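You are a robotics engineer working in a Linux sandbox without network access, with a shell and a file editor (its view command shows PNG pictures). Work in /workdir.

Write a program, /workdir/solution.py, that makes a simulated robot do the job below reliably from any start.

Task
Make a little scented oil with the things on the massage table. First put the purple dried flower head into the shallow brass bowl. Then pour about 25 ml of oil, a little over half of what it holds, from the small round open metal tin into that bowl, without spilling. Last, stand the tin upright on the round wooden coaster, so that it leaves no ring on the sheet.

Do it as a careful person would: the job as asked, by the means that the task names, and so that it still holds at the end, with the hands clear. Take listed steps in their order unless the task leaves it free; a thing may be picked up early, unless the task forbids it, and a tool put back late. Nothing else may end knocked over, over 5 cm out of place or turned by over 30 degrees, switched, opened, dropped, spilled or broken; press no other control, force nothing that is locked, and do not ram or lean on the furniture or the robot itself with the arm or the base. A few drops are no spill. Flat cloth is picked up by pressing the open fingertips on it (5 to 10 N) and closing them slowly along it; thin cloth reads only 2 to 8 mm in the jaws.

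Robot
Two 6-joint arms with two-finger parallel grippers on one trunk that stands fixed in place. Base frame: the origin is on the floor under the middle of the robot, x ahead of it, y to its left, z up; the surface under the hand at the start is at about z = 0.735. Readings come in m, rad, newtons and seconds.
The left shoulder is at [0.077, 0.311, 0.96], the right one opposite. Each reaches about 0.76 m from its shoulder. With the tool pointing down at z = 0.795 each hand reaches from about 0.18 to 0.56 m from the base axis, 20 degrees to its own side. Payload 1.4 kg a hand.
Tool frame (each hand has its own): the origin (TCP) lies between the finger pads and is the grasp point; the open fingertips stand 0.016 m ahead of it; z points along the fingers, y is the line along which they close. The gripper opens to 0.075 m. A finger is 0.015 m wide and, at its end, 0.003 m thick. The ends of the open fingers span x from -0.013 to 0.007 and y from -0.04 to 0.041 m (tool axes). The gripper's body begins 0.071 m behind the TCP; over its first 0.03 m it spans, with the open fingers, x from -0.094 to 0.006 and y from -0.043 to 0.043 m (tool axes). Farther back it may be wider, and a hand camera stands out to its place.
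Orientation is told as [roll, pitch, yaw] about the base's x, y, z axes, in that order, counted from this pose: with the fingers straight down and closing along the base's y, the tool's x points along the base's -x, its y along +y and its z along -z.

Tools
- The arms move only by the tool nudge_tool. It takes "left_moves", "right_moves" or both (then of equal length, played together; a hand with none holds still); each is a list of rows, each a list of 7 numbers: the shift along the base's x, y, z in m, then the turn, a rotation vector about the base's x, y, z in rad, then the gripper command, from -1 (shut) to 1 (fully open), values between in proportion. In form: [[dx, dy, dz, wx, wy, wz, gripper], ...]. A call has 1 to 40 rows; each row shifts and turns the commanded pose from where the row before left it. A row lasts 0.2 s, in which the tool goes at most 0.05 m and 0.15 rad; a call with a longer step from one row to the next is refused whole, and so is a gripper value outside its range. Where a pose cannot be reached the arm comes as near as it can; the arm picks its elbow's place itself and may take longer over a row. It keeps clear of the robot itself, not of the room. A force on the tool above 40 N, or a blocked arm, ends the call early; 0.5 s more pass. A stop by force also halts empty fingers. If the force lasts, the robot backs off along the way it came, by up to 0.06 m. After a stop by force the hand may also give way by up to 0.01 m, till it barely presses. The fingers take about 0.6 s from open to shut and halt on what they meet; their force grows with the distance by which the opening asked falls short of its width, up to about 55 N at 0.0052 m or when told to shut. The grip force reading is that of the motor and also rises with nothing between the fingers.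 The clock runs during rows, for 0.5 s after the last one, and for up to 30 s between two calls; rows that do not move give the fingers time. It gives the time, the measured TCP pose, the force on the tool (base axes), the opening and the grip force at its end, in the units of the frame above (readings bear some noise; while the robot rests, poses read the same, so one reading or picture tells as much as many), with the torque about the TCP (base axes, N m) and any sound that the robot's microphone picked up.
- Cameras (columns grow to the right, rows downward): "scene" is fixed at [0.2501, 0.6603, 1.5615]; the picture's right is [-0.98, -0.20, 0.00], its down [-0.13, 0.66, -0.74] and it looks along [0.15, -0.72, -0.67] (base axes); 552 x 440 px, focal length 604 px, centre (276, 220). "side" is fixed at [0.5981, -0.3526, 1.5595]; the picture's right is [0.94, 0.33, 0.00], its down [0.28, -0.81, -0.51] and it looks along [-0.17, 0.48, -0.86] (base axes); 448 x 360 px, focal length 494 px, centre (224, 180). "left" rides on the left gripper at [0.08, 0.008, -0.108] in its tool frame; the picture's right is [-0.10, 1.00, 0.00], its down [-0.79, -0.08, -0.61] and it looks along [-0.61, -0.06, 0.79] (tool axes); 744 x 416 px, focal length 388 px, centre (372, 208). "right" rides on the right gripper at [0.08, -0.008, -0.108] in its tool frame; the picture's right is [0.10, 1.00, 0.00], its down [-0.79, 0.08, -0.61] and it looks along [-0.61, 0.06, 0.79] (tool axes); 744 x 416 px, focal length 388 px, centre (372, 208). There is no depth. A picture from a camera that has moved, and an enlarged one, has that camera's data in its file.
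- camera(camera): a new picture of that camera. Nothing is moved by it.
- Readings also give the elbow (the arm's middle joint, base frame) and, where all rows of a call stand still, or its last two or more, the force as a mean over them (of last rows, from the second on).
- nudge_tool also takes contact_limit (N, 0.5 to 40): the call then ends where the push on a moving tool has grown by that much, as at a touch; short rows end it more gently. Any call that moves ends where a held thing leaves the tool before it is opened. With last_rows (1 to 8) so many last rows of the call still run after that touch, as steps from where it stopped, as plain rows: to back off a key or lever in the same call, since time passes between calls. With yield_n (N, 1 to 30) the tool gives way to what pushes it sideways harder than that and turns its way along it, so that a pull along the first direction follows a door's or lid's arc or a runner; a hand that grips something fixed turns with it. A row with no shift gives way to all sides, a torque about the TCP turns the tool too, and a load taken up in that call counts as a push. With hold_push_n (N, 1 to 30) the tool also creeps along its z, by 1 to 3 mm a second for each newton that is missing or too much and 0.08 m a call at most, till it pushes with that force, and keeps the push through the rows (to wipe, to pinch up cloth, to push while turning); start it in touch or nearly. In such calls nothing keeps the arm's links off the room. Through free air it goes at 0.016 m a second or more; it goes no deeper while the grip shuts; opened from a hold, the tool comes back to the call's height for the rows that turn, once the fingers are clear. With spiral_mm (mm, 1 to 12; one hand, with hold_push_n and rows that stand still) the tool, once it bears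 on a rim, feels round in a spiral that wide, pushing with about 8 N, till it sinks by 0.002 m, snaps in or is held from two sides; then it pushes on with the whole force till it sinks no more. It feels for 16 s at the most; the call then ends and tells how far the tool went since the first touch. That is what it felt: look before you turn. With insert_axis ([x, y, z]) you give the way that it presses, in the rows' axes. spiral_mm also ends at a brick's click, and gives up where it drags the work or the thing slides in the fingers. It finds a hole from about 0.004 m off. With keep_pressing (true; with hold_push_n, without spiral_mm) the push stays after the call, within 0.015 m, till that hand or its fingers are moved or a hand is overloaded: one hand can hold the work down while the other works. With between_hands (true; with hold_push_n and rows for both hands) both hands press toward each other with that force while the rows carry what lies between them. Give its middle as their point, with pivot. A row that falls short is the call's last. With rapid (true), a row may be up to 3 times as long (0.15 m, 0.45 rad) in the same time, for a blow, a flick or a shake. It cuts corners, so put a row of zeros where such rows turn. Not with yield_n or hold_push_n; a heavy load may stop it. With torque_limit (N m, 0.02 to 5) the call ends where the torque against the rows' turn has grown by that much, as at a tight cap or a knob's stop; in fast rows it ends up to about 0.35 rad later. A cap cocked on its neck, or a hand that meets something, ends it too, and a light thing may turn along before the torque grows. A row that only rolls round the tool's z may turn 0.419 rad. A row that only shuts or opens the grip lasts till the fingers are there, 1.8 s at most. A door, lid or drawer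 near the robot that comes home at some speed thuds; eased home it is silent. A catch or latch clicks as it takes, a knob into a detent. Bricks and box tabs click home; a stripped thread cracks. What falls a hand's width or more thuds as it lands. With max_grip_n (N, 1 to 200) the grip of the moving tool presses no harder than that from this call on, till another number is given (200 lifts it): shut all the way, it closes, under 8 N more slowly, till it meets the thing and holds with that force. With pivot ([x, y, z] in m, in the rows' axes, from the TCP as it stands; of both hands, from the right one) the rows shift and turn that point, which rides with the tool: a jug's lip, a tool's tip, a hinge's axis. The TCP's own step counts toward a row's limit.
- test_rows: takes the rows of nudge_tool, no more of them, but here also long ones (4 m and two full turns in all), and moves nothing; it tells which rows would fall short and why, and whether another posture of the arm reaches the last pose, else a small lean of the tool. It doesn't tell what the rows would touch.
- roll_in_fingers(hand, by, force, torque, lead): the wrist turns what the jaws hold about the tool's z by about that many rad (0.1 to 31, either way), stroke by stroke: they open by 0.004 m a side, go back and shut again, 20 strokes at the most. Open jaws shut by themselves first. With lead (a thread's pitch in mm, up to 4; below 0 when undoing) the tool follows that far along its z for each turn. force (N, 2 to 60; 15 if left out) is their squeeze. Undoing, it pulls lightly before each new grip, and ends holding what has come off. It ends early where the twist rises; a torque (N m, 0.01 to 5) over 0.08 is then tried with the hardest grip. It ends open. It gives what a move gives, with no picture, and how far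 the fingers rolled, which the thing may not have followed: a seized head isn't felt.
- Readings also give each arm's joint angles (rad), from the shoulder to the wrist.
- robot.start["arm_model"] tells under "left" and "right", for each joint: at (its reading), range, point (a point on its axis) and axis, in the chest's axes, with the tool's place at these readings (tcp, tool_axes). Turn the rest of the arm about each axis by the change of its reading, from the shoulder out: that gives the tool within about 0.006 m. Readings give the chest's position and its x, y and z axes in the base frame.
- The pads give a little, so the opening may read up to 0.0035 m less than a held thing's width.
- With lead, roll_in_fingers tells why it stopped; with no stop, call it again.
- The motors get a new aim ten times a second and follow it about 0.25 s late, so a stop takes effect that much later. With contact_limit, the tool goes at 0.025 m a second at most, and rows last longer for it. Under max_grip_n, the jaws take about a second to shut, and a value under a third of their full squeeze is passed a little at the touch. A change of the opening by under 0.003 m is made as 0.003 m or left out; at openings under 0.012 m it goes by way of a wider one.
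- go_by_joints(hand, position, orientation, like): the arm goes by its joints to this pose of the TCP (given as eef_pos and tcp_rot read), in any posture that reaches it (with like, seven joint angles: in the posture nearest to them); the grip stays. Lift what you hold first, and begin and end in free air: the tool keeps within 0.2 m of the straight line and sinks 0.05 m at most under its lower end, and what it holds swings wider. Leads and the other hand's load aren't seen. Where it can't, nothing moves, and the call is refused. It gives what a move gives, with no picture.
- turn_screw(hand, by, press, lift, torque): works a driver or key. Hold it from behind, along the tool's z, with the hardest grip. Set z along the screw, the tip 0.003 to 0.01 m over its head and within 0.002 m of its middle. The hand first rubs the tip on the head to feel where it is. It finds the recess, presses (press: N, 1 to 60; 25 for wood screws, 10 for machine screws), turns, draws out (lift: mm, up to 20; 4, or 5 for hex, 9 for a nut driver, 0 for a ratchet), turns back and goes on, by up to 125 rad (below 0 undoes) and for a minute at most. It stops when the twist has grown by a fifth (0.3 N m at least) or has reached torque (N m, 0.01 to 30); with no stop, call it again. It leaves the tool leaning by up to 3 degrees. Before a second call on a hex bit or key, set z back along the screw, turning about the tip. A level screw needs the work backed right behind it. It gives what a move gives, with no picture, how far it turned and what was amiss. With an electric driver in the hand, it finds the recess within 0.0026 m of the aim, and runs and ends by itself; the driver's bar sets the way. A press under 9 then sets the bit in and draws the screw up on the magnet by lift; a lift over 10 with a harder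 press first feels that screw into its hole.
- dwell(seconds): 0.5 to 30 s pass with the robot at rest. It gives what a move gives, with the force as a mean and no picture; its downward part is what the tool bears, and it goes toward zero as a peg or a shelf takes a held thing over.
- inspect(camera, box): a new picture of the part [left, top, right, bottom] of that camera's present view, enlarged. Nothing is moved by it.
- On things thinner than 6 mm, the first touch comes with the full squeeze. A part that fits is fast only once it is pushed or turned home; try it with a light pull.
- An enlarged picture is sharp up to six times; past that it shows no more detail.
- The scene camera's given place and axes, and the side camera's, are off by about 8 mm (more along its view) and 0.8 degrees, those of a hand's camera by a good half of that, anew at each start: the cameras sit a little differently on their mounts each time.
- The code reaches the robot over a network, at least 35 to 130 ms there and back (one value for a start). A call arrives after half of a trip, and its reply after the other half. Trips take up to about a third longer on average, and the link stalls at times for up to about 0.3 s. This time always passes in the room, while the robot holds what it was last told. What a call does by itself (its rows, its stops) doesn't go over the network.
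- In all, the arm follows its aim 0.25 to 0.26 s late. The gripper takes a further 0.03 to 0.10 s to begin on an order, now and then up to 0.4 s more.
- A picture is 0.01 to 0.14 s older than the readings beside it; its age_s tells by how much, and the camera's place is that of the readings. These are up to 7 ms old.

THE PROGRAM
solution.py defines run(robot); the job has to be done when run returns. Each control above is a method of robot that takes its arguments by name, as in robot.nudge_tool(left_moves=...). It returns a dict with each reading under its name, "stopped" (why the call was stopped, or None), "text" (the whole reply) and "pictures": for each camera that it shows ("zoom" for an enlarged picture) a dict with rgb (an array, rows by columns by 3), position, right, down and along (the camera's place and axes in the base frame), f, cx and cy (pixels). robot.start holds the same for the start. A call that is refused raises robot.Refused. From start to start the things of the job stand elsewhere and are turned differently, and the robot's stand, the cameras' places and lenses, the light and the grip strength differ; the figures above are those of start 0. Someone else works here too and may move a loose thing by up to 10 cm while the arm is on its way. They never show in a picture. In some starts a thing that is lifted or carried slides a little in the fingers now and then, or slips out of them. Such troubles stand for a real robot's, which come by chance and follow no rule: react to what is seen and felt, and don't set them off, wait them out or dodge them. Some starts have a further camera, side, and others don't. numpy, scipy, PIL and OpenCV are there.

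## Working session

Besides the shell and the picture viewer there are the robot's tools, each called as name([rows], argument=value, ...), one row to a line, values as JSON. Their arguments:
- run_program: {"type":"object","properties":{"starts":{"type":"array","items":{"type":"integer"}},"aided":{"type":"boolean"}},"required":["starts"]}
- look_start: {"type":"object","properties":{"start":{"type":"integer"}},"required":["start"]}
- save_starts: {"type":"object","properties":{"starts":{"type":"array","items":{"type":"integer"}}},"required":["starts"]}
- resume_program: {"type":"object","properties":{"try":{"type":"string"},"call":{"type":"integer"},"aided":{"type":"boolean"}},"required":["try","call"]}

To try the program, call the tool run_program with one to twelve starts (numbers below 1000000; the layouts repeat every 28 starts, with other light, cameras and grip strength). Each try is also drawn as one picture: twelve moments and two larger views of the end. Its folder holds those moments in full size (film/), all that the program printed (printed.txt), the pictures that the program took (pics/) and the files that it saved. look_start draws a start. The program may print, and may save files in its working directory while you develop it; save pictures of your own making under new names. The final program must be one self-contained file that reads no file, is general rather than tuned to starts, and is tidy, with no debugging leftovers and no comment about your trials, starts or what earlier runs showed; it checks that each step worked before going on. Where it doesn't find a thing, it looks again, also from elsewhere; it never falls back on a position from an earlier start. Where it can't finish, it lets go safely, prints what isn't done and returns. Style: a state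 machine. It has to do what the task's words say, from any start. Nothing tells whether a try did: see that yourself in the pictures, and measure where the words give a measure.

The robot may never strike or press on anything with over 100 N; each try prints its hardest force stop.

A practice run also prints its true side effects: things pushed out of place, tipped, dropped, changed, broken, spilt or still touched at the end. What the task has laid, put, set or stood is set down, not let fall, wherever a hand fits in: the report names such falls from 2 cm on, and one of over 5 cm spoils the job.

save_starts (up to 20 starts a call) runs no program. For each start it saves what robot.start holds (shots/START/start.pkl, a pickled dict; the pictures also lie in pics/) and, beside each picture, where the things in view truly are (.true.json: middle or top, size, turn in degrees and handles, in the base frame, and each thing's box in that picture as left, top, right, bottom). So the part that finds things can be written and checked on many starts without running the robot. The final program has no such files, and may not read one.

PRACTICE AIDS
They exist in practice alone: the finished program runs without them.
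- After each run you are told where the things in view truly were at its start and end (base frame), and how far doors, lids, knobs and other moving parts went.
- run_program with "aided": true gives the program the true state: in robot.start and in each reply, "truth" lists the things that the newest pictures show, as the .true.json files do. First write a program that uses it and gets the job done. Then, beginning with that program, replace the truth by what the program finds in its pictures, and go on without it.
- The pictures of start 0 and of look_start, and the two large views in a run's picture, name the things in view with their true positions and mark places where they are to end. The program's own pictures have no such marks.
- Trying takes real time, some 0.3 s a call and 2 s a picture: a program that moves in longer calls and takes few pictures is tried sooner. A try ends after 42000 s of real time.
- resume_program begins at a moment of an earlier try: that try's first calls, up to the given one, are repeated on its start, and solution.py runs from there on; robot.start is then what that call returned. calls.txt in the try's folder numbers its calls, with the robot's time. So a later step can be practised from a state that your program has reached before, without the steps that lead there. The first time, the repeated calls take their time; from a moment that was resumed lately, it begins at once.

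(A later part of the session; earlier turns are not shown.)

resume_program(try="010_start10", call=33)

```text
start 10: the program ran to its end; ended at 389 s after 277 calls; force stops 0; side effects: flower head broken; flower head is still touched; picture: runs/019_start10/film.png
truly, at the start (base frame, m): dried flower head middle [0.303, 0.274, 0.745], turned -115.0 degrees; singing bowl middle [0.412, -0.022, 0.761], turned -3.0 degrees; empty balm tin middle [0.255, -0.186, 0.748], turned 179.0 degrees; wooden coaster middle [0.578, -0.178, 0.744], turned 117.0 degrees; howlite stone middle [0.469, 0.2, 0.746], turned 0.0 degrees
truly, at the end (base frame, m): dried flower head middle [0.302, 0.274, 0.745], turned -117.0 degrees; singing bowl middle [0.412, -0.022, 0.761], turned -3.0 degrees; empty balm tin middle [0.255, -0.186, 0.748], turned 179.0 degrees; wooden coaster middle [0.578, -0.178, 0.744], turned 117.0 degrees; howlite stone middle [0.469, 0.2, 0.746], turned 0.0 degrees
.4/0.1 23.8/1.6
33.8/0.1 29.8/0.1 26.8/0.1 24.4/1.3 | 34.4/0.1 30.4/0.1 26.5/0.8 22.6/3.7!
34.7/0.0 31.6/0.0 27.6/0.1 24.9/1.2! | 34.9/0.1 31.9/0.1 27.9/0.0 24.2/1.7
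35.2/0.1 32.2/0.1 28.2/0.1 25.4/0.8! 20.9/6.2! | 35.9/0.0 32.9/0.1 29.9/0.0 25.9/0.1 21.9/0.1 19.0/1.8!
36.1/0.0 32.1/0.1 28.1/0.0 24.1/0.2 21.2/0.3 17.9/0.5! 15.7/2.7 | 32.7/0.0 29.7/0.0 26.7/0.2 23.6/0.0 20.7/0.1 16.9/1.0 15.2/3.1
33.2/0.0 29.1/0.0 25.2/0.1 22.2/0.0 19.2/0.1 16.5/1.5! | 33.5/0.0 29.5/0.0 25.5/0.1 21.5/0.1 17.7/0.7 14.4/5.7!
34.4/0.1 31.4/0.1 27.4/0.0 23.4/0.2 19.4/0.1 16.7/1.4! | 34.7/0.1 31.7/0.1 28.7/0.1 24.8/0.1 20.7/0.1 16.9/1.3
34.9/0.0 31.9/0.1 27.9/0.1 24.9/0.1 20.9/0.0 17.0/0.8 14.2/1.0! 11.9/2.1 | 34.9/0.0 31.9/0.1 28.9/0.1 24.9/0.1 21.9/0.0 18.9/0.0 14.9/0.0 11.6/2.8
35.5/0.0 32.4/0.1 28.5/0.0 24.5/0.0 21.5/0.1 17.5/0.0 14.5/0.1 11.9/2.3 | 35.9/0.1 32.9/0.0 29.9/0.1 25.9/0.0 21.9/0.1 17.9/0.1 14.9/0.1 12.2/1.3!
33.2/0.1 29.1/0.0 26.2/0.0 22.2/0.0 18.1/0.0 14.2/0.1 14.1/0.0! 11.6/2.5 | 33.5/0.1 30.6/0.0 27.6/0.0 23.6/0.0 19.6/0.1 15.6/0.0 12.0/1.8
34.0/0.1 30.0/0.0 26.9/0.1 23.0/0.1 20.0/0.0 15.9/0.0 13.1/0.0 11.1/3.1! | 34.2/0.1 31.2/0.0 27.2/0.1 23.2/0.0 19.2/0.1 15.2/0.0 12.4/1.5!
34.4/0.1 31.4/0.1 28.4/0.0 24.4/0.0 20.4/0.0 16.4/0.1 12.6/1.2 | 34.7/0.0 31.6/0.1 27.6/0.2 23.6/0.0 20.6/0.0 17.6/0.0 13.6/0.0 13.5/0.3! 11.3/2.7
35.3/0.1 32.3/0.0 29.3/0.0 26.3/0.1 22.3/0.0 18.3/0.0 14.3/0.0 14.1/0.1! 11.6/3.1 | 35.6/0.0 32.6/0.1 28.6/0.0 24.6/0.3 21.6/0.0 17.6/0.0 13.6/0.0 11.2/2.3!
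36.3/0.1 32.3/0.0 28.3/0.1 24.3/0.1 20.4/0.1 16.3/0.0 12.5/1.2 | 32.4/0.0 28.5/0.1 24.5/0.0 20.5/0.1 16.5/0.1 12.6/0.6 10.7/4.2!
33.8/0.0 29.8/0.1 26.8/0.1 22.8/0.1 19.8/0.0 15.8/0.1 12.1/1.8 | 34.1/0.1 30.1/0.0 26.1/0.0 22.1/0.0 19.1/0.0 15.1/0.1 12.4/1.7!
34.4/0.0 30.4/0.0 27.4/0.0 24.4/0.1 20.4/0.1 17.4/0.1 14.4/0.0 11.8/2.5 | 34.8/0.1 31.8/0.2 27.8/0.0 23.8/0.0 19.8/0.1 15.8/0.1 12.1/1.4
35.1/0.0 32.1/0.0 29.1/0.1 25.1/0.1 21.1/0.0 18.1/0.1 14.1/0.0 14.1/0.0! 11.6/3.0 | 35.5/0.1 31.5/0.0 27.5/0.1 24.5/0.0 20.5/0.0 17.5/0.1 13.5/0.0 13.4/0.0! 11.0/4.2
36.0/0.1 33.0/0.0 29.0/0.0 25.0/0.0 21.0/0.1 17.0/0.0 14.0/0.1 14.0/0.1! 11.6/3.0 | 35.5/0.0 32.4/0.1 28.5/0.2 24.5/0.1 20.5/0.0 16.5/0.2 13.5/0.1 11.2/2.2!
33.3/0.1 29.3/0.0 26.3/0.1 23.3/0.0 19.2/0.1 15.3/0.0 11.8/2.4 | 33.7/0.1 29.7/0.0 25.7/0.1 22.7/0.2 19.7/0.1 15.7/0.0 12.9/0.0 9.3/16.7!
33.3/0.0 29.3/0.0 26.3/0.1 23.3/0.1 19.2/0.1 16.3/0.0 13.3/0.7 9.6/10.0! | 33.7/0.1 30.7/0.0 27.7/0.1 24.8/0.1 20.7/0.0 16.7/0.1 13.8/0.1 11.3/3.5
```

```bash
cd /workdir && head -3 runs/019_start10/printed.txt; cat > solution.py <<'E'
H='left'
def run(robot):
    def go(ws,**k):
        return robot.nudge_tool(**{H+'_moves':[[0]*6+[2*w/.075-1] for w in ws]},**k)
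    for F in (3,12,200):
        for d in (.6,1.2,2,3.05,3.3,3.7,4.3,6.2):
            w=.072;r=go([w,w],max_grip_n=200);o=[f"{r[H+'_grip_width']*1e3:.1f}"]
            for i in range(6):
                w-=d/1e3;t=r['time'];p=r[H+'_grip_width'];r=go([w],max_grip_n=F);o.append(f"{(p-r[H+'_grip_width'])*1e3:.1f}({r['time']-t:.1f})")
            print(F,d,*o)
E
```

```text
32.0/0.1 28.1/0.1 25.2/0.5! 21.5/6.4! | 33.4/0.2 30.4/0.1 27.4/0.1 23.8/1.6
33.8/0.1 29.8/0.1 26.8/0.1 24.4/1.3 | 34.4/0.1 30.4/0.1 26.5/0.8 22.6/3.7!
34.7/0.0 31.6/0.0 27.6/0.1 24.9/1.2! | 34.9/0.1 31.9/0.1 27.9/0.0 24.2/1.7
```

resume_program(try="010_start10", call=33)

```text
start 10: the program ran to its end; ended at 225 s after 168 calls; force stops 0; side effects: none; picture: runs/020_start10/film.png
truly, at the start (base frame, m): dried flower head middle [0.303, 0.274, 0.745], turned -115.0 degrees; singing bowl middle [0.412, -0.022, 0.761], turned -3.0 degrees; empty balm tin middle [0.255, -0.186, 0.748], turned 179.0 degrees; wooden coaster middle [0.578, -0.178, 0.744], turned 117.0 degrees; howlite stone middle [0.469, 0.2, 0.746], turned 0.0 degrees
truly, at the end (base frame, m): dried flower head middle [0.303, 0.274, 0.745], turned -115.0 degrees; singing bowl middle [0.412, -0.022, 0.761], turned -3.0 degrees; empty balm tin middle [0.255, -0.186, 0.748], turned 179.0 degrees; wooden coaster middle [0.578, -0.178, 0.744], turned 117.0 degrees; howlite stone middle [0.469, 0.2, 0.746], turned 0.0 degrees
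3 0.6 72.1 0.0(0.7) 3.1(1.3) 0.0(0.8) 0.0(0.8) 0.0(0.8) 0.0(0.8)
3 1.2 72.1 3.1(0.8) 0.1(1.3) 0.0(0.8) 3.0(0.8) 0.0(0.8) 3.0(0.8)
3 2 71.8 3.0(1.3) 0.0(0.8) 3.0(1.3) 3.0(1.3) 0.0(0.8) 3.0(1.3)
3 3.05 71.8 4.0(1.3) 3.0(1.4) 3.0(0.8) 1.0(1.3) 4.0(0.8) 3.0(0.9)
3 3.3 71.8 4.0(0.8) 4.0(0.8) 1.0(1.3) 4.0(0.8) 4.0(0.8) 3.0(1.3)
3 3.7 71.8 4.0(1.3) 3.0(1.3) 3.0(1.3) 6.0(1.1) 4.0(1.3) 1.0(1.3)
3 4.3 71.8 5.9(1.0) 1.7(1.0) 6.0(1.0) 4.0(1.3) 3.0(1.2) 6.0(1.3)
3 6.2 72.2 6.0(1.0) 7.0(1.0) 7.0(0.8) 4.0(0.8) 9.0(1.2) 5.8(0.8)
12 0.6 72.4 0.0(0.8) 0.0(0.8) 0.0(0.8) 3.0(1.5) 0.0(0.8) 0.0(0.8)
12 1.2 69.4 0.0(0.8) 0.0(0.8) 0.0(0.7) 3.0(1.3) 0.0(0.8) 0.0(0.8)
12 2 72.4 0.0(0.8) 3.0(1.0) 3.0(1.3) 3.0(1.4) 0.0(0.7) 3.0(1.3)
12 3.05 72.4 3.0(1.3) 3.0(1.3) 3.0(1.3) 3.0(1.3) 3.0(0.8) 2.9(1.3)
12 3.3 72.4 3.0(1.4) 3.0(1.0) 3.0(1.2) 3.0(1.0) 3.0(0.9) 6.0(1.3)
12 3.7 72.4 3.0(0.8) 6.0(1.5) 3.0(1.3) 3.0(1.3) 4.3(1.3) 3.1(1.3)
12 4.3 72.1 3.0(0.8) 5.8(1.0) 3.1(1.0) 3.0(0.8) 6.0(0.8) 6.0(1.5)
12 6.2 72.2 5.9(1.0) 6.0(0.8) 6.0(1.0) 5.7(1.0) 5.6(1.0) 5.9(0.8)
200 0.6 72.1 0.0(0.8) 0.0(0.8) 0.0(0.8) 0.0(0.8) 3.0(1.3) 0.0(0.8)
200 1.2 72.1 0.0(0.8) 0.0(0.8) 4.0(0.8) 0.0(0.8) 3.0(1.3) 0.0(0.8)
200 2 72.1 0.0(0.8) 4.0(1.0) 3.0(1.3) 0.0(0.8) 3.0(1.3) 3.0(1.3)
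200 3.05 72.1 3.0(0.8) 3.0(1.0) 3.0(0.8) 3.0(0.8) 3.0(1.3) 3.0(1.3)
200 3.3 72.1 3.0(1.3) 4.0(1.3) 3.0(1.3) 3.0(1.3) 4.0(1.3) 3.0(1.4)
200 3.7 72.1 4.0(1.3) 4.0(1.3) 3.0(1.3) 4.0(1.3) 4.0(1.3) 3.1(1.4)
200 4.3 72.1 4.0(1.0) 5.0(0.8) 4.0(1.2) 4.0(1.1) 5.1(0.8) 3.9(0.8)
200 6.2 72.1 6.0(1.0) 7.0(1.0) 6.0(0.8) 6.0(0.8) 6.0(0.8) 6.0(0.8)
```

```bash
cd /workdir && cat > exp3.py <<'E'
F=3
D=.0018
H='left'
def run(robot):
    def go(ws,**k):
        return robot.nudge_tool(**{H+'_moves':[[0]*6+[2*w/.075-1] for w in ws]},**k)
    f=lambda r:f"{r[H+'_grip_width']*1e3:.1f}/{r[H+'_grip_force']}{'!' if r['stopped'] else ''}"
    for j in range(50):
        r=go([.031+.00037*(j%9)]*3,max_grip_n=F);o=[f(r)]
        for i in range(8):
            r=go([r[H+'_grip_width']-D]*3,max_grip_n=F);o.append(f(r))
            if r[H+'_grip_force']>1.0: break
        print(*o[-2:],end=' | ')
        if r[H+'_grip_width']<.0205: break
E
cp exp3.py solution.py
```

```text
(no output)
```

resume_program(try="010_start10", call=33)

```text
start 10: the program ran to its end; ended at 129 s after 51 calls; force stops 0; side effects: flower head broken; flower head is still touched; picture: runs/021_start10/film.png
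truly, at the start (base frame, m): dried flower head middle [0.303, 0.274, 0.745], turned -115.0 degrees; singing bowl middle [0.412, -0.022, 0.761], turned -3.0 degrees; empty balm tin middle [0.255, -0.186, 0.748], turned 179.0 degrees; wooden coaster middle [0.578, -0.178, 0.744], turned 117.0 degrees; howlite stone middle [0.469, 0.2, 0.746], turned 0.0 degrees
truly, at the end (base frame, m): dried flower head middle [0.303, 0.274, 0.745], turned -117.0 degrees; singing bowl middle [0.412, -0.022, 0.761], turned -3.0 degrees; empty balm tin middle [0.255, -0.186, 0.748], turned 179.0 degrees; wooden coaster middle [0.578, -0.178, 0.744], turned 117.0 degrees; howlite stone middle [0.469, 0.2, 0.746], turned 0.0 degrees
28.3/0.0 24.8/1.6 | 26.9/0.0 23.4/2.7 | 27.9/0.1 24.5/1.4 | 23.9/0.1! 20.5/1.1 | 23.8/0.0 21.0/0.1 | 24.2/0.1 23.5/0.1 | 23.5/0.1 20.2/1.7 |
```

```bash
cd /workdir && cat > exp3.py <<'E'
F=12
D=.003
H='left'
def run(robot):
    def go(ws,**k):
        return robot.nudge_tool(**{H+'_moves':[[0]*6+[2*w/.075-1] for w in ws]},**k)
    f=lambda r:f"{r[H+'_grip_width']*1e3:.1f}/{r[H+'_grip_force']}{'!' if r['stopped'] else ''}"
    for j in range(40):
        go([.032+.00037*(j%9)],max_grip_n=200);r=robot.dwell(seconds=.5);o=[f(r)]
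        for i in range(8):
            s=go([r[H+'_grip_width']-D],max_grip_n=F)['stopped'];r=robot.dwell(seconds=.5);o.append(f(r)+'!'*bool(s))
            if r[H+'_grip_force']>1.0: break
        print(*o[-3:],end=' | ')
        if r[H+'_grip_width']<.0205: break
E
cp exp3.py solution.py
```

```text
(no output)
```

resume_program(try="010_start10", call=33)

```text
start 10: the program ran to its end; ended at 59 s after 10 calls; force stops 0; side effects: flower head broken; flower head is still touched; picture: runs/022_start10/film.png
truly, at the start (base frame, m): dried flower head middle [0.303, 0.274, 0.745], turned -115.0 degrees; singing bowl middle [0.412, -0.022, 0.761], turned -3.0 degrees; empty balm tin middle [0.255, -0.186, 0.748], turned 179.0 degrees; wooden coaster middle [0.578, -0.178, 0.744], turned 117.0 degrees; howlite stone middle [0.469, 0.2, 0.746], turned 0.0 degrees
truly, at the end (base frame, m): dried flower head middle [0.303, 0.274, 0.745], turned -115.0 degrees; singing bowl middle [0.412, -0.022, 0.761], turned -3.0 degrees; empty balm tin middle [0.255, -0.186, 0.748], turned 179.0 degrees; wooden coaster middle [0.578, -0.178, 0.744], turned 117.0 degrees; howlite stone middle [0.469, 0.2, 0.746], turned 0.0 degrees
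26.0/0.0 22.7/0.1 18.5/4.2! |
```

```bash
cd /workdir && sed 's/^F=12/F=3/; s/^D=.003/D=.0022/' exp3.py > solution.py
```

```text
(no output)
```

resume_program(try="010_start10", call=33)

```text
start 10: the program ran to its end; ended at 83 s after 32 calls; force stops 0; side effects: flower head broken; flower head is still touched; picture: runs/023_start10/film.png
truly, at the start (base frame, m): dried flower head middle [0.303, 0.274, 0.745], turned -115.0 degrees; singing bowl middle [0.412, -0.022, 0.761], turned -3.0 degrees; empty balm tin middle [0.255, -0.186, 0.748], turned 179.0 degrees; wooden coaster middle [0.578, -0.178, 0.744], turned 117.0 degrees; howlite stone middle [0.469, 0.2, 0.746], turned 0.0 degrees
truly, at the end (base frame, m): dried flower head middle [0.303, 0.274, 0.745], turned -115.0 degrees; singing bowl middle [0.412, -0.022, 0.761], turned -3.0 degrees; empty balm tin middle [0.255, -0.186, 0.748], turned 179.0 degrees; wooden coaster middle [0.578, -0.178, 0.744], turned 117.0 degrees; howlite stone middle [0.469, 0.2, 0.746], turned 0.0 degrees
32.0/0.2 28.1/0.1 25.2/1.5 | 32.2/0.1 29.1/0.0 26.3/1.1 | 25.5/0.6 23.4/0.1 20.6/1.1 | 26.6/0.0 23.6/0.1 20.0/2.2 |
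```

```bash
cd /workdir && cat > solution.py <<'E'
H='left'
def run(robot):
    def go(ws,dz=0,**k):
        return robot.nudge_tool(**{H+'_moves':[[0,0,dz,0,0,0]+[2*w/.075-1] for w in ws]},**k)
    go([.048]*10,.005)
    f=lambda r:f"{r['time']-t:.2f}:{r[H+'_grip_width']*1e3:.1f}/{r[H+'_grip_force']}"
    for F in (1,4,7.5,12,200):
        go([.075]*2,max_grip_n=200);t=robot.dwell(seconds=.5)['time'];o=[]
        for j in range(3):
            o.append('['+f(go([0],.0006*(-1)**j,max_grip_n=F))+']')
            for i in range(4): o.append(f(robot.camera(camera='side')))
        print(F,*o)
E
```

```text
(no output)
```

resume_program(try="010_start10", call=33)

```text
start 10: the program crashed; ended at 57 s after 5 calls; force stops 0; side effects: none; picture: runs/024_start10/film.png
truly, at the start (base frame, m): dried flower head middle [0.303, 0.274, 0.745], turned -115.0 degrees; singing bowl middle [0.412, -0.022, 0.761], turned -3.0 degrees; empty balm tin middle [0.255, -0.186, 0.748], turned 179.0 degrees; wooden coaster middle [0.578, -0.178, 0.744], turned 117.0 degrees; howlite stone middle [0.469, 0.2, 0.746], turned 0.0 degrees
truly, at the end (base frame, m): dried flower head middle [0.303, 0.274, 0.745], turned -115.0 degrees; singing bowl middle [0.412, -0.022, 0.761], turned -3.0 degrees; empty balm tin middle [0.255, -0.186, 0.748], turned 179.0 degrees; wooden coaster middle [0.578, -0.178, 0.744], turned 117.0 degrees; howlite stone middle [0.469, 0.2, 0.746], turned 0.0 degrees
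Traceback (most recent call last):
  File "solution.py", line 11, in run
    for i in range(4): o.append(f(robot.camera(camera='side')))
                                ~^^^^^^^^^^^^^^^^^^^^^^^^^^^^^
  File "solution.py", line 6, in <lambda>
    f=lambda r:f"{r['time']-t:.2f}:{r[H+'_grip_width']*1e3:.1f}/{r[H+'_grip_force']}"
                  ~^^^^^^^^
KeyError: 'time'
```

```bash
cd /workdir && cat > solution.py <<'E'
H='left'
def run(robot):
    def go(ws,dz=0,**k):
        return robot.nudge_tool(**{H+'_moves':[[0,0,dz,0,0,0]+[2*w/.075-1] for w in ws]},**k)
    go([.048]*10,.005)
    f=lambda r:f"{r['time']-t:.2f}:{r[H+'_grip_width']*1e3:.1f}/{r[H+'_grip_force']}"
    for F in (1,4,7.5,12,200):
        go([.075]*2,max_grip_n=200);t=robot.dwell(seconds=.5)['time'];o=[]
        for j in range(3):
            o.append('['+f(go([0],.0006*(-1)**j,max_grip_n=F))+']')
            for i in range(3): o.append(f(robot.dwell(seconds=.5)))
        print(F,*o)
E
```

```text
(no output)
```

resume_program(try="010_start10", call=33)

```text
start 10: the program ran to its end; ended at 141 s after 71 calls; force stops 0; side effects: none; picture: runs/025_start10/film.png
truly, at the start (base frame, m): dried flower head middle [0.303, 0.274, 0.745], turned -115.0 degrees; singing bowl middle [0.412, -0.022, 0.761], turned -3.0 degrees; empty balm tin middle [0.255, -0.186, 0.748], turned 179.0 degrees; wooden coaster middle [0.578, -0.178, 0.744], turned 117.0 degrees; howlite stone middle [0.469, 0.2, 0.746], turned 0.0 degrees
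truly, at the end (base frame, m): dried flower head middle [0.303, 0.274, 0.745], turned -115.0 degrees; singing bowl middle [0.412, -0.022, 0.761], turned -3.0 degrees; empty balm tin middle [0.255, -0.186, 0.748], turned 179.0 degrees; wooden coaster middle [0.578, -0.178, 0.744], turned 117.0 degrees; howlite stone middle [0.469, 0.2, 0.746], turned 0.0 degrees
1 [5.40:0.1/0.0] 6.50:0.1/0.0 7.60:0.1/0.0 8.70:0.1/0.0 [9.40:0.1/0.1] 10.50:0.1/0.1 11.60:0.1/0.1 12.70:0.1/0.0 [13.50:0.1/0.0] 14.60:0.1/0.1 15.70:0.1/0.1 16.70:0.1/0.2
4 [5.20:0.3/0.1] 6.30:0.3/0.1 7.40:0.3/0.1 8.50:0.3/0.0 [9.20:0.3/0.0] 10.30:0.3/0.0 11.40:0.3/0.1 12.50:0.3/0.0 [13.30:0.3/0.0] 14.40:0.3/0.0 15.50:0.3/0.0 16.60:0.3/0.1
7.5 [5.40:0.0/0.1] 6.50:0.0/0.0 7.60:0.0/0.1 8.70:0.0/0.0 [9.50:0.0/0.1] 10.60:0.0/0.1 11.70:0.0/0.0 12.80:0.0/0.1 [13.50:0.0/0.0] 14.60:0.0/0.0 15.70:0.0/0.0 16.80:0.0/0.1
12 [5.60:0.0/0.2] 6.70:0.0/0.0 7.70:0.0/0.0 8.90:0.0/0.1 [9.60:0.0/0.1] 10.70:0.0/0.0 11.80:0.0/0.0 12.90:0.0/0.1 [13.70:0.0/0.0] 14.70:0.0/0.1 15.80:0.0/0.0 16.90:0.0/0.0
200 [1.40:0.0/39.0] 2.50:0.0/39.3 3.60:0.0/38.3 4.60:0.0/38.6 [5.40:0.0/38.7] 6.50:0.0/38.9 7.60:0.0/38.3 8.70:0.0/38.6 [9.50:0.0/38.9] 10.60:0.0/38.5 11.70:0.0/38.6 12.70:0.0/38.8
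```

```bash
cd /workdir && cat > exp2.py <<'E'
F=3
def run(robot):
    H=min(('left','right'),key=lambda h:robot.start[h+'_eef_pos'][2])
    def go(w,n=2,**k):
        return robot.nudge_tool(**{H+'_moves':[[0]*6+[2*w/.075-1]]*n},**k)
    o=[]
    for i in range(24):
        go(.034+.00037*i,max_grip_n=200);r=go(0,3,max_grip_n=F);o.append(f"{r[H+'_grip_width']*1e3:.1f}/{r[H+'_grip_force']}{'!' if r['stopped'] else ''}")
    print(*o)
E
cp exp2.py solution.py
```

```text
(no output)
```

resume_program(try="010_start12", call=38)

```text
start 12: the program ran to its end; ended at 151 s after 48 calls; force stops 0; side effects: flower head broken; flower head is still touched; picture: runs/026_start12/film.png
truly, at the start (base frame, m): dried flower head middle [0.332, 0.306, 0.745], turned -114.0 degrees; singing bowl middle [0.388, 0.124, 0.761], turned 129.0 degrees; empty balm tin middle [0.484, -0.073, 0.748], turned 9.0 degrees; wooden coaster middle [0.64, -0.079, 0.744], turned -82.0 degrees; howlite stone middle [0.54, 0.346, 0.746], turned 0.0 degrees
truly, at the end (base frame, m): dried flower head middle [0.331, 0.305, 0.745], turned -124.0 degrees; singing bowl middle [0.388, 0.124, 0.761], turned 129.0 degrees; empty balm tin middle [0.484, -0.073, 0.748], turned 9.0 degrees; wooden coaster middle [0.64, -0.079, 0.744], turned -82.0 degrees; howlite stone middle [0.54, 0.346, 0.746], turned 0.0 degrees
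20.8/4.1 20.6/3.7 19.5/4.5 21.1/2.1 19.9/3.8 17.8/10.5 18.7/2.7 19.2/1.9 14.3/15.3 13.9/6.8 13.0/2.9 11.4/23.1 11.7/2.8 12.2/1.8 8.4/29.8 9.7/5.0 10.0/3.7 10.6/2.1 8.5/45.8 7.9/43.8 7.9/44.8 7.9/48.8 8.1/42.6 9.5/6.3
```

resume_program(try="010_start9", call=31)

```text
start 9: the program ran to its end; ended at 141 s after 48 calls; force stops 0; side effects: flower head broken; flower head is still touched; picture: runs/027_start9/film.png
truly, at the start (base frame, m): dried flower head middle [0.394, 0.147, 0.745], turned 150.0 degrees; singing bowl middle [0.39, -0.13, 0.761], turned -52.0 degrees; empty balm tin middle [0.467, -0.39, 0.748], turned 13.0 degrees; wooden coaster middle [0.721, -0.312, 0.744], turned -134.0 degrees; howlite stone middle [0.54, 0.083, 0.746], turned 0.0 degrees
truly, at the end (base frame, m): dried flower head middle [0.393, 0.146, 0.745], turned 139.0 degrees; singing bowl middle [0.39, -0.13, 0.761], turned -52.0 degrees; empty balm tin middle [0.467, -0.39, 0.748], turned 13.0 degrees; wooden coaster middle [0.721, -0.312, 0.744], turned -134.0 degrees; howlite stone middle [0.54, 0.083, 0.746], turned 0.0 degrees
17.5/2.1 17.9/6.0 17.5/6.9 17.9/6.5 17.9/5.5 17.5/7.0 19.1/2.5 19.5/2.4 16.8/10.4 18.7/1.8 17.9/4.2 17.9/3.7 18.3/2.4 18.3/2.8 18.7/2.2 16.0/10.5 17.2/3.5 16.4/5.8 16.0/7.6 17.5/3.4 17.9/1.9 16.8/4.0 17.9/2.2 15.6/21.6
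```

resume_program(try="010_start11", call=26)

```text
start 11: the program ran to its end; ended at 121 s after 48 calls; force stops 0; side effects: flower head is still touched; picture: runs/028_start11/film.png
truly, at the start (base frame, m): dried flower head middle [0.296, 0.093, 0.745], turned 135.0 degrees; singing bowl middle [0.323, -0.093, 0.761], turned 89.0 degrees; empty balm tin middle [0.243, -0.27, 0.748], turned 38.0 degrees; wooden coaster middle [0.537, -0.095, 0.744], turned -59.0 degrees; knee bolster middle [0.45, 0.7, 0.85]; howlite stone middle [0.368, 0.15, 0.746], turned 0.0 degrees; neck pillow middle [0.26, 0.76, 0.841]
truly, at the end (base frame, m): dried flower head middle [0.294, 0.091, 0.745], turned 140.0 degrees; singing bowl middle [0.323, -0.093, 0.761], turned 89.0 degrees; empty balm tin middle [0.243, -0.27, 0.748], turned 38.0 degrees; wooden coaster middle [0.537, -0.095, 0.744], turned -59.0 degrees; howlite stone middle [0.368, 0.15, 0.746], turned 0.0 degrees; neck pillow middle [0.26, 0.76, 0.841]; knee bolster middle [0.45, 0.7, 0.85]
22.5/18.4 23.4/3.1 23.2/3.2 23.1/3.8 22.3/4.9 21.6/6.1 23.9/2.0 21.6/6.2 23.9/2.5 22.1/5.0 23.9/2.2 23.7/2.9 23.9/2.1 21.6/7.0 21.8/5.8 22.1/5.5 23.1/3.2 23.0/3.5 23.7/3.2 23.4/2.3 23.2/3.2 21.6/6.7 21.8/5.3 20.7/19.6
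```

```bash
cd /workdir && wc -l src/*.py dev.py && cat src/a_geom.py src/b_vision.py
```

```text
  200 src/a_geom.py
  197 src/b_vision.py
  109 src/c_tin.py
  195 src/d_world.py
  179 src/e_plan.py
  180 src/f_arm.py
  162 src/g_eyes.py
  329 src/h_job.py
   50 dev.py
 1601 total
"""Scented oil: flower head into the brass bowl, 25 ml of oil after it, tin onto the coaster.

The arms' readings are a few degrees off, more than an open tin forgives, so every picture
also refines a model of those errors, and all poses below are true poses in the base frame.
"""
import copy
from collections import namedtuple
from itertools import combinations

import cv2
import numpy as np
from scipy.spatial.transform import Rotation

POUR_ML = 25.0
SHEET_Z = 0.735
TRAVEL_HEIGHT = 0.1
ROW_SECONDS = 0.2
FULL_OPENING = 0.075
HANDS = ("left", "right")
UP = np.array([0.0, 0.0, 1.0])

TIN_OUTER, TIN_INNER, TIN_FOOT = 0.02983, 0.02685, 0.029
TIN_HEIGHT, TIN_DEPTH = 0.026, 0.0235
MENISCUS = 0.0015
MOST_TILT = np.radians(70)
BOWL_FLOOR = 0.004
STAND_FRONT, STAND_TOP = 0.165, 0.865

# A round thing: its extent, the height of its reference point over the sheet, the outline of
# its coloured part as (radius, height) about that point, and how uncertain that outline is.
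Shape = namedtuple("Shape", "radius height middle outline roughness")
SHAPES = {
    "flower": Shape(0.013, 0.020, 0.010,
                    ((.005, -.0102), (.010, -.0075), (.0126, -.003),
                     (.0126, .003), (.010, .0075), (.005, .0102)), 0.0008),
    "bowl": Shape(0.060, 0.052, 0.026,
                  ((.036, -.026), (.050, -.020), (.0562, -.010),
                   (.0594, .004), (.0592, .016), (.0565, .026)), 0.0006),
    "coaster": Shape(0.031, 0.018, 0.009, ((.0306, -.008), (.0306, .0088)), 0.0005),
    "tin": Shape(0.030, TIN_HEIGHT, TIN_HEIGHT / 2, ((.025, .011),), 0.003),
    "stone": Shape(0.021, 0.022, 0.011, ((.010, -.008), (.017, .0), (.010, .010)), 0.003),
}
NEEDED = ("tin", "bowl", "coaster", "flower")


# ---------------------------------------------------------------- geometry

FINGERS_DOWN = np.diag([-1.0, 1.0, -1.0])


def unit(v):
    return v / np.linalg.norm(v, axis=-1, keepdims=True)


def turn(vector):
    """Rotation matrices for rotation vectors."""
    vector = np.asarray(vector, float)
    return Rotation.from_rotvec(vector.reshape(-1, 3)).as_matrix().reshape(vector.shape + (3,))


def turn_about(axis, angle):
    return turn(np.multiply.outer(angle, np.eye(3)[axis]))


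def turn_vector(matrix):
    return Rotation.from_matrix(matrix).as_rotvec()


def apply(matrix, vector):
    return (matrix @ np.asarray(vector, float)[..., None])[..., 0]


def angle_between(a, b):
    return np.arctan2(np.linalg.norm(np.cross(a, b), axis=-1), np.sum(a * b, axis=-1))


def aligning(a, b):
    """The least rotation that takes the unit vector a to b."""
    return turn(np.cross(a, b) / np.sinc(angle_between(a, b) / np.pi)[..., None])


def level_distance(a, b):
    return np.linalg.norm((a - b)[..., :2], axis=-1)


def level_vector(yaw):
    return np.stack([np.cos(yaw), np.sin(yaw), np.zeros_like(yaw)], axis=-1)


def tool_axes(yaw, lean):
    """Jaws level, fingers leaning out of the vertical toward the heading yaw."""
    return turn_about(2, yaw) @ turn_about(1, -np.asarray(lean)) @ FINGERS_DOWN


def heading(axes):
    return np.arctan2(-axes[..., 0, 1], axes[..., 1, 1])


def grid(*values):
    return [g.ravel() for g in np.meshgrid(*values, indexing="ij")]


class Linkage:
    """Closed-form kinematics of one arm; angles count as on the right arm."""

    AXES = ((2, 1), (1, 1), (1, 1), (1, 1), (0, -1), (2, -1))
    ZERO = np.array([0, 0, np.pi / 2, np.pi / 2, np.pi / 2, 0])
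    LINKS = np.array([[.02, 0, 0], [0, 0, .264], [.245, 0, .06], [0, 0, -.074], [0, 0, 0],
                      [-.044, 0, -.1663]])
    STRETCHED = np.arctan2(.06, .245)
    LOW = np.array([-2.58, -1.53, STRETCHED + 0.1, -1.53, 0.04, -2.05])
    HIGH = np.array([2.58, 2.05, 3.05, 1.52, 3.10, 2.05])
    MASSES = np.array([0, 1.0, 0.9, 0.45, 0, 1.1])

    def __init__(self, hand, start):
        self.mirror = 1 if hand == "right" else -1
        foot = start["arm_model"][hand]["point"][0]
        self.base = np.array(start["chest position"]) + [foot[0], foot[1], 0]

    def angles(self, reading):
        signs = np.array([self.mirror, 1, 1, 1, self.mirror, self.mirror])
        return self.ZERO + signs * (np.delete(reading, 2) - self.ZERO)

    def azimuth(self, point):
        return np.arctan2(point[..., 1] - self.base[1], point[..., 0] - self.base[0])

    def forward(self, q):
        """TCP, tool axes, and the point and axis of every joint."""
        point, frame, points, axes = self.base, np.eye(3), [], []
        for (axis, sign), angle, link in zip(self.AXES, q - self.ZERO, self.LINKS):
            points.append(point)
            axes.append(sign * frame[:, axis])
            frame = frame @ turn_about(axis, sign * angle)
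            point = point + frame @ link
        return point, frame @ FINGERS_DOWN, np.array(points), np.array(axes)

    def inverse(self, tcp, axes):
        """Joint angles for tool poses; out of reach the arm comes out stretched."""
        frame = axes @ FINGERS_DOWN
        wrist = tcp - apply(frame, self.LINKS[5])
        yaw = self.azimuth(wrist)
        back = turn_about(2, -yaw)
        m, w = back @ frame, apply(back, wrist - self.base) - self.LINKS[0]
        pitch = np.arctan2(m[..., 0, 2], m[..., 2, 2])
        w = w - apply(turn_about(1, pitch), self.LINKS[3])
        upper, fore = np.linalg.norm(self.LINKS[1:3], axis=1)
        cosine = (np.sum(w * w, axis=-1) - upper ** 2 - fore ** 2) / (2 * upper * fore)
        bend = np.arccos(np.clip(cosine, -1, 1))
        shoulder = (np.arctan2(w[..., 0], w[..., 2])
                    - np.arctan2(fore * np.sin(bend), upper + fore * np.cos(bend)))
        elbow = bend + self.STRETCHED
        return np.stack([yaw, shoulder, elbow, pitch - shoulder - elbow + np.pi,
                         np.pi / 2 + np.arcsin(np.clip(m[..., 1, 2], -1, 1)),
                         -np.arctan2(m[..., 1, 0], m[..., 1, 1])], axis=-1)

    def margin(self, tcp, axes):
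        """How far the nearest joint is from its end, in rad."""
        q = self.inverse(tcp, axes)
        return np.minimum(q - self.LOW, self.HIGH - q).min(axis=-1)

    def swing(self, origin, goal, shares):
        """Poses on a swing round the shoulder; a tilt that both ends share is kept throughout."""
        def polar(tcp, axes):
            azimuth, yaw = self.azimuth(tcp), heading(axes)
            aside = (yaw - azimuth + np.pi) % (2 * np.pi) - np.pi
            radius = level_distance(tcp, self.base)
            return np.array([radius, azimuth, tcp[2], azimuth + aside]), turn_about(2, -yaw) @ axes

        (first, tilt), (last, last_tilt) = polar(*origin), polar(*goal)
        radius, azimuth, z, yaw = (first + np.outer(shares, last - first)).T
        tcp = self.base + radius[:, None] * level_vector(azimuth)
        tcp[:, 2] = z
        tipping = turn(np.outer(shares, turn_vector(last_tilt @ tilt.T)))
        return tcp, turn_about(2, yaw) @ tipping @ tilt

    def gravity_torque(self, q):
        tcp, _, points, axes = self.forward(q)
        centres = (points + np.vstack([points[1:], tcp])) / 2
        moments = [self.MASSES[j:] @ (centres[j:] - points[j]) for j in range(6)]
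        return np.sum(np.cross(moments, -9.81 * UP) * axes, axis=1)


def finger_points(opening, side):
    """Points on the edges of one wedge-shaped finger, in the tool frame."""
    s, back, outer = grid(np.linspace(0, 1, 7), (0, 1), (0, 1))
    return np.stack([0.007 - back * (0.012 + 0.03 * s + 0.04 * s ** 3),
                     side * (opening / 2 + outer * (0.003 + 0.03 * s)),
                     0.016 - 0.08 * s], axis=1)


def hand_parts(opening):
    """The convex parts of a hand as point sets in the tool frame."""
    boxes = [((-.094, -.044, .006), (-.05, 0, .05), (-.064, -.1)),
             ((-.11, -.015), (-.035, .035), (-.1, -.24)),
             ((.0, .025, .05, .075), (-.012, .012), (-.112, -.128)),
             ((.075, .099), (-.02, 0, .02), (-.106, -.126))]
    return ([finger_points(opening, side) for side in (-1, 1)]
            + [np.stack(grid(*box), axis=1) for box in boxes])


# ---------------------------------------------------------------- pictures

Blob = namedtuple("Blob", "hull place fullness")


class View:
    """One picture. place and axes are the best estimate of where its camera truly was."""

    def __init__(self, camera, picture, joints=None):
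        self.camera, self.joints = camera, joints
        self.f = picture["f"]
        self.centre = np.array([picture["cx"], picture["cy"]]) - 0.5
        self.size = np.array(picture["rgb"].shape[1::-1])
        u, _, v = np.linalg.svd(np.stack([picture[k] for k in ("right", "down", "along")], 1))
        self.place = self.read_place = np.array(picture["position"], float)
        self.axes = self.read_axes = u @ v
        self.hidden = np.zeros(picture["rgb"].shape[:2], np.uint8)
        self.slope, self.seen, self.missing = None, set(), set()
        self.colour = self._against_sheet(picture["rgb"])

    def _against_sheet(self, rgb):
        """Log redness, yellowness and lightness, each counted from those of the sheet."""
        r, g, b = cv2.split(np.log(cv2.GaussianBlur(rgb.astype(np.float32), (0, 0), 0.8) + 4))
        colour = cv2.merge([r - g, g - b, g])
        pixels = np.stack(grid(np.arange(0, self.size[0], 4), np.arange(0, self.size[1], 4)), 1)
        samples = colour[pixels[:, 1], pixels[:, 0]]
        pale = (np.abs(samples[:, :2] - 0.06) < 0.17).all(axis=1)
        near = np.linalg.norm((self.on_plane(pixels, SHEET_Z)[:, :2] - [.5, 0]) / [.35, .7], axis=1)
        for chosen in (pale & (near < 1) & (samples[:, 2] > 4.3), pale):
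            if chosen.sum() > 200:
                samples = samples[chosen]
                break
        lit = samples[:, 2] > np.percentile(samples[:, 2], 90) - 0.45
        return colour - np.median(samples[lit], axis=0)

    def pixel(self, local):
        return self.centre + self.f * local[..., :2] / np.maximum(local[..., 2:], 1e-3)

    def local(self, points):
        return (points - self.place) @ self.axes

    def project(self, points):
        return self.pixel(self.local(points))

    def on_plane(self, pixels, z):
        flat = (pixels - self.centre) / self.f
        rays = np.concatenate([flat, np.ones_like(flat[..., :1])], axis=-1) @ self.axes.T
        return self.place + rays * (z - self.place[2]) / np.minimum(rays[..., 2:], -1e-3)

    def shows(self, pixels, border=2):
        """Whether pixels lie in the picture and are not covered by the robot."""
        inside = ((pixels >= border) & (pixels < self.size - 1 - border)).all(axis=-1)
        return inside & (sample(self.hidden, pixels) == 0)

    def hide(self, points):
        local = self.local(points)
        local = local[local[:, 2] > 0.02]
        if len(local) > 2:
            cv2.fillConvexPoly(self.hidden, cv2.convexHull(self.pixel(local).astype(np.int32)), 1)


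def sample(image, pixels):
    """Image values at pixels given in an array of any shape."""
    flat = pixels.reshape(-1, 2).astype(np.float32)
    rows = np.resize(flat, (len(flat) // 1024 + 1, 1024, 2))
    values = cv2.remap(image, rows, None, cv2.INTER_LINEAR, borderMode=cv2.BORDER_REPLICATE)
    return values.reshape((-1,) + image.shape[2:])[:len(flat)].reshape(
        pixels.shape[:-1] + image.shape[2:])


def coloured_like(kind, colour):
    red, yellow, light = np.moveaxis(colour, -1, 0)
    if kind == "flower":
        return (red - yellow > 0.2) & (yellow < -0.04) & (red > 0.04)
    if kind == "coaster":
        return (red - 0.45 * yellow > 0.045) & (red + yellow > 0.17) & (red - yellow < 0.13)
    if kind == "bowl":
        return (yellow > 0.13) & (red - 0.45 * yellow < 0.02)
    if kind == "tin":
        return (yellow - red > 0.16) & (red - 0.45 * yellow < -0.04)
    if kind == "stone":
        return (red + 0.06 * light < -0.035) & (light > -0.2) & (yellow < 0.02)
    return (np.abs(red) < 0.12) & (np.abs(yellow) < 0.12) & (light > -0.7)


def outline_points(kind):
    around = level_vector(np.linspace(0, 2 * np.pi, 24, endpoint=False))
    return np.vstack([radius * around + height * UP for radius, height in SHAPES[kind].outline])


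def hull_area(pixels):
    return cv2.contourArea(cv2.convexHull(pixels.astype(np.float32)))


def colour_mask(view, kind):
    mask = coloured_like(kind, view.colour).astype(np.uint8)
    return cv2.morphologyEx(mask, cv2.MORPH_OPEN, np.ones((3, 3), np.uint8))


def patches(view, kind):
    """Convex outlines of the compact patches that have the thing's colour."""
    contours, _ = cv2.findContours(colour_mask(view, kind), cv2.RETR_LIST, cv2.CHAIN_APPROX_SIMPLE)
    return [cv2.convexHull(c)[:, 0].astype(float) for c in contours
            if -cv2.contourArea(c, oriented=True) > max(20, 0.6 * hull_area(c))]


def find_blobs(view, kind, z):
    """Patches with the thing's colour and size that lie on the sheet, the best one first."""
    shape, model, blobs = SHAPES[kind], outline_points(kind), []
    rise = model[:, 2].mean()
    for hull in patches(view, kind):
        place = view.on_plane((hull.min(axis=0) + hull.max(axis=0)) / 2, z + rise) - rise * UP
        if not (0.12 < place[0] < 0.9 and abs(place[1]) < 0.75):
            continue
        expected = view.project(place + model)
        fullness = hull_area(hull) / max(hull_area(expected), 1)
        length = np.max(np.ptp(hull, axis=0) / np.ptp(expected, axis=0))
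        around = view.project(place + model * (shape.radius + 0.02) / model[:, 0].max())
        around = cv2.convexHull(around.astype(np.float32))[:, 0]
        around = around[view.shows(around)]
        if (0.35 < fullness < 1.6 and length < 1.45 and len(around) > 7
                and coloured_like("sheet", sample(view.colour, around)).mean() > 0.5):
            blobs.append(Blob(hull, place, fullness))
    return sorted(blobs, key=lambda blob: abs(np.log(blob.fullness)))


def patch_about(view, kind, place):
    """The convex outline of all that has the thing's colour about the place where it should be."""
    model = outline_points(kind)
    local = view.local(place + model + 0.012 * unit(model))
    if local[:, 2].min() < 0.02:
        return None
    region = np.zeros_like(view.hidden)
    cv2.fillConvexPoly(region, cv2.convexHull(view.pixel(local).astype(np.int32)), 1)
    pixels = cv2.findNonZero(colour_mask(view, kind) & region)
    return None if pixels is None or len(pixels) < 30 else cv2.convexHull(pixels)[:, 0].astype(float)


def is_missing(view, kind, place):
    """Whether bare sheet shows over much of the place where a thing should be."""
    outline = view.project(place + outline_points(kind))
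    if hull_area(outline) < 0.15 * np.ptp(outline, axis=0).max() ** 2:
        return False
    middle = outline.mean(axis=0)
    pixels = middle + np.multiply.outer((0.4, 0.6, 0.8), outline - middle)
    colour = sample(view.colour, pixels)[view.shows(pixels)]
    bare = coloured_like("sheet", colour) & ~coloured_like(kind, colour)
    return len(bare) > 0.6 * len(outline) and bare.mean() > 0.5


def fit_outline(view, kind, hull, guess):
    """A thing's middle in camera axes, with its covariance, from the free tangents of its patch."""
    directions = level_vector(np.linspace(0, 2 * np.pi, 48, endpoint=False))[:, :2]
    reach = directions @ hull.T
    touch = hull[reach.argmax(axis=1)]
    behind = sample(view.colour, touch + 4 * directions)
    free = coloured_like("sheet", behind) & view.shows(touch + directions)
    if free.sum() < 18:
        return None
    offsets = (reach.max(axis=1) + 0.3 - directions @ view.centre) / view.f
    normals = unit(np.column_stack([directions, -offsets]))[free]
    support = (normals @ (outline_points(kind) @ view.axes).T).max(axis=1)
    start = view.local(guess)
    noise = np.hypot(SHAPES[kind].roughness, 0.7 * start[2] / view.f)
    design = np.column_stack([normals, np.ones(len(normals))]) / noise
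    misses = -(normals @ start + support) / noise
    prior = np.diag(1 / np.array([0.1, 0.1, 0.1, noise]) ** 2)
    weights = np.ones(len(normals))
    for scale in (8, 4, 2, 1.5, 1.5, 1.5):
        covariance = np.linalg.inv(design.T * (weights / 6) @ design + prior)
        step = covariance @ design.T @ (weights / 6 * misses)
        weights = 1 / (1 + ((misses - design @ step) / scale) ** 2) ** 2
    if (weights > 0.3).sum() < max(16, 0.65 * len(weights)):
        return None
    return start + step[:3], covariance[:3, :3]


def find_fingertips(lightest, expected):
    """Pixels of the two open fingertips in the lightest of several pictures of a hand camera."""
    tips = []
    for column, row in expected.astype(int):
        left, top = column - 70, row - 70
        part = cv2.resize(np.exp(lightest[top:top + 140, left:left + 140]), None, fx=4, fy=4,
                          interpolation=cv2.INTER_CUBIC)
        dark = part < (np.percentile(part, 2) + np.percentile(part, 60)) / 2
        count, labels, stats, _ = cv2.connectedComponentsWithStats(dark.astype(np.uint8))
        rooted = [i for i in range(1, count) if stats[i, 1] > 0 and (labels[-1] == i).any()]
        if not rooted:
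            return None
        finger = max(rooted, key=lambda i: stats[i, 4])
        end = stats[finger, 1]
        across = np.nonzero(labels[end:end + 16] == finger)[1].mean() + 0.5
        tips.append([left + across / 4 - 0.5, top + end / 4 - 0.5])
    span = np.diff(tips, axis=0)[0] - np.diff(expected, axis=0)[0]
    return np.array(tips) if abs(span[0]) < 60 and abs(span[1]) < 10 else None
```

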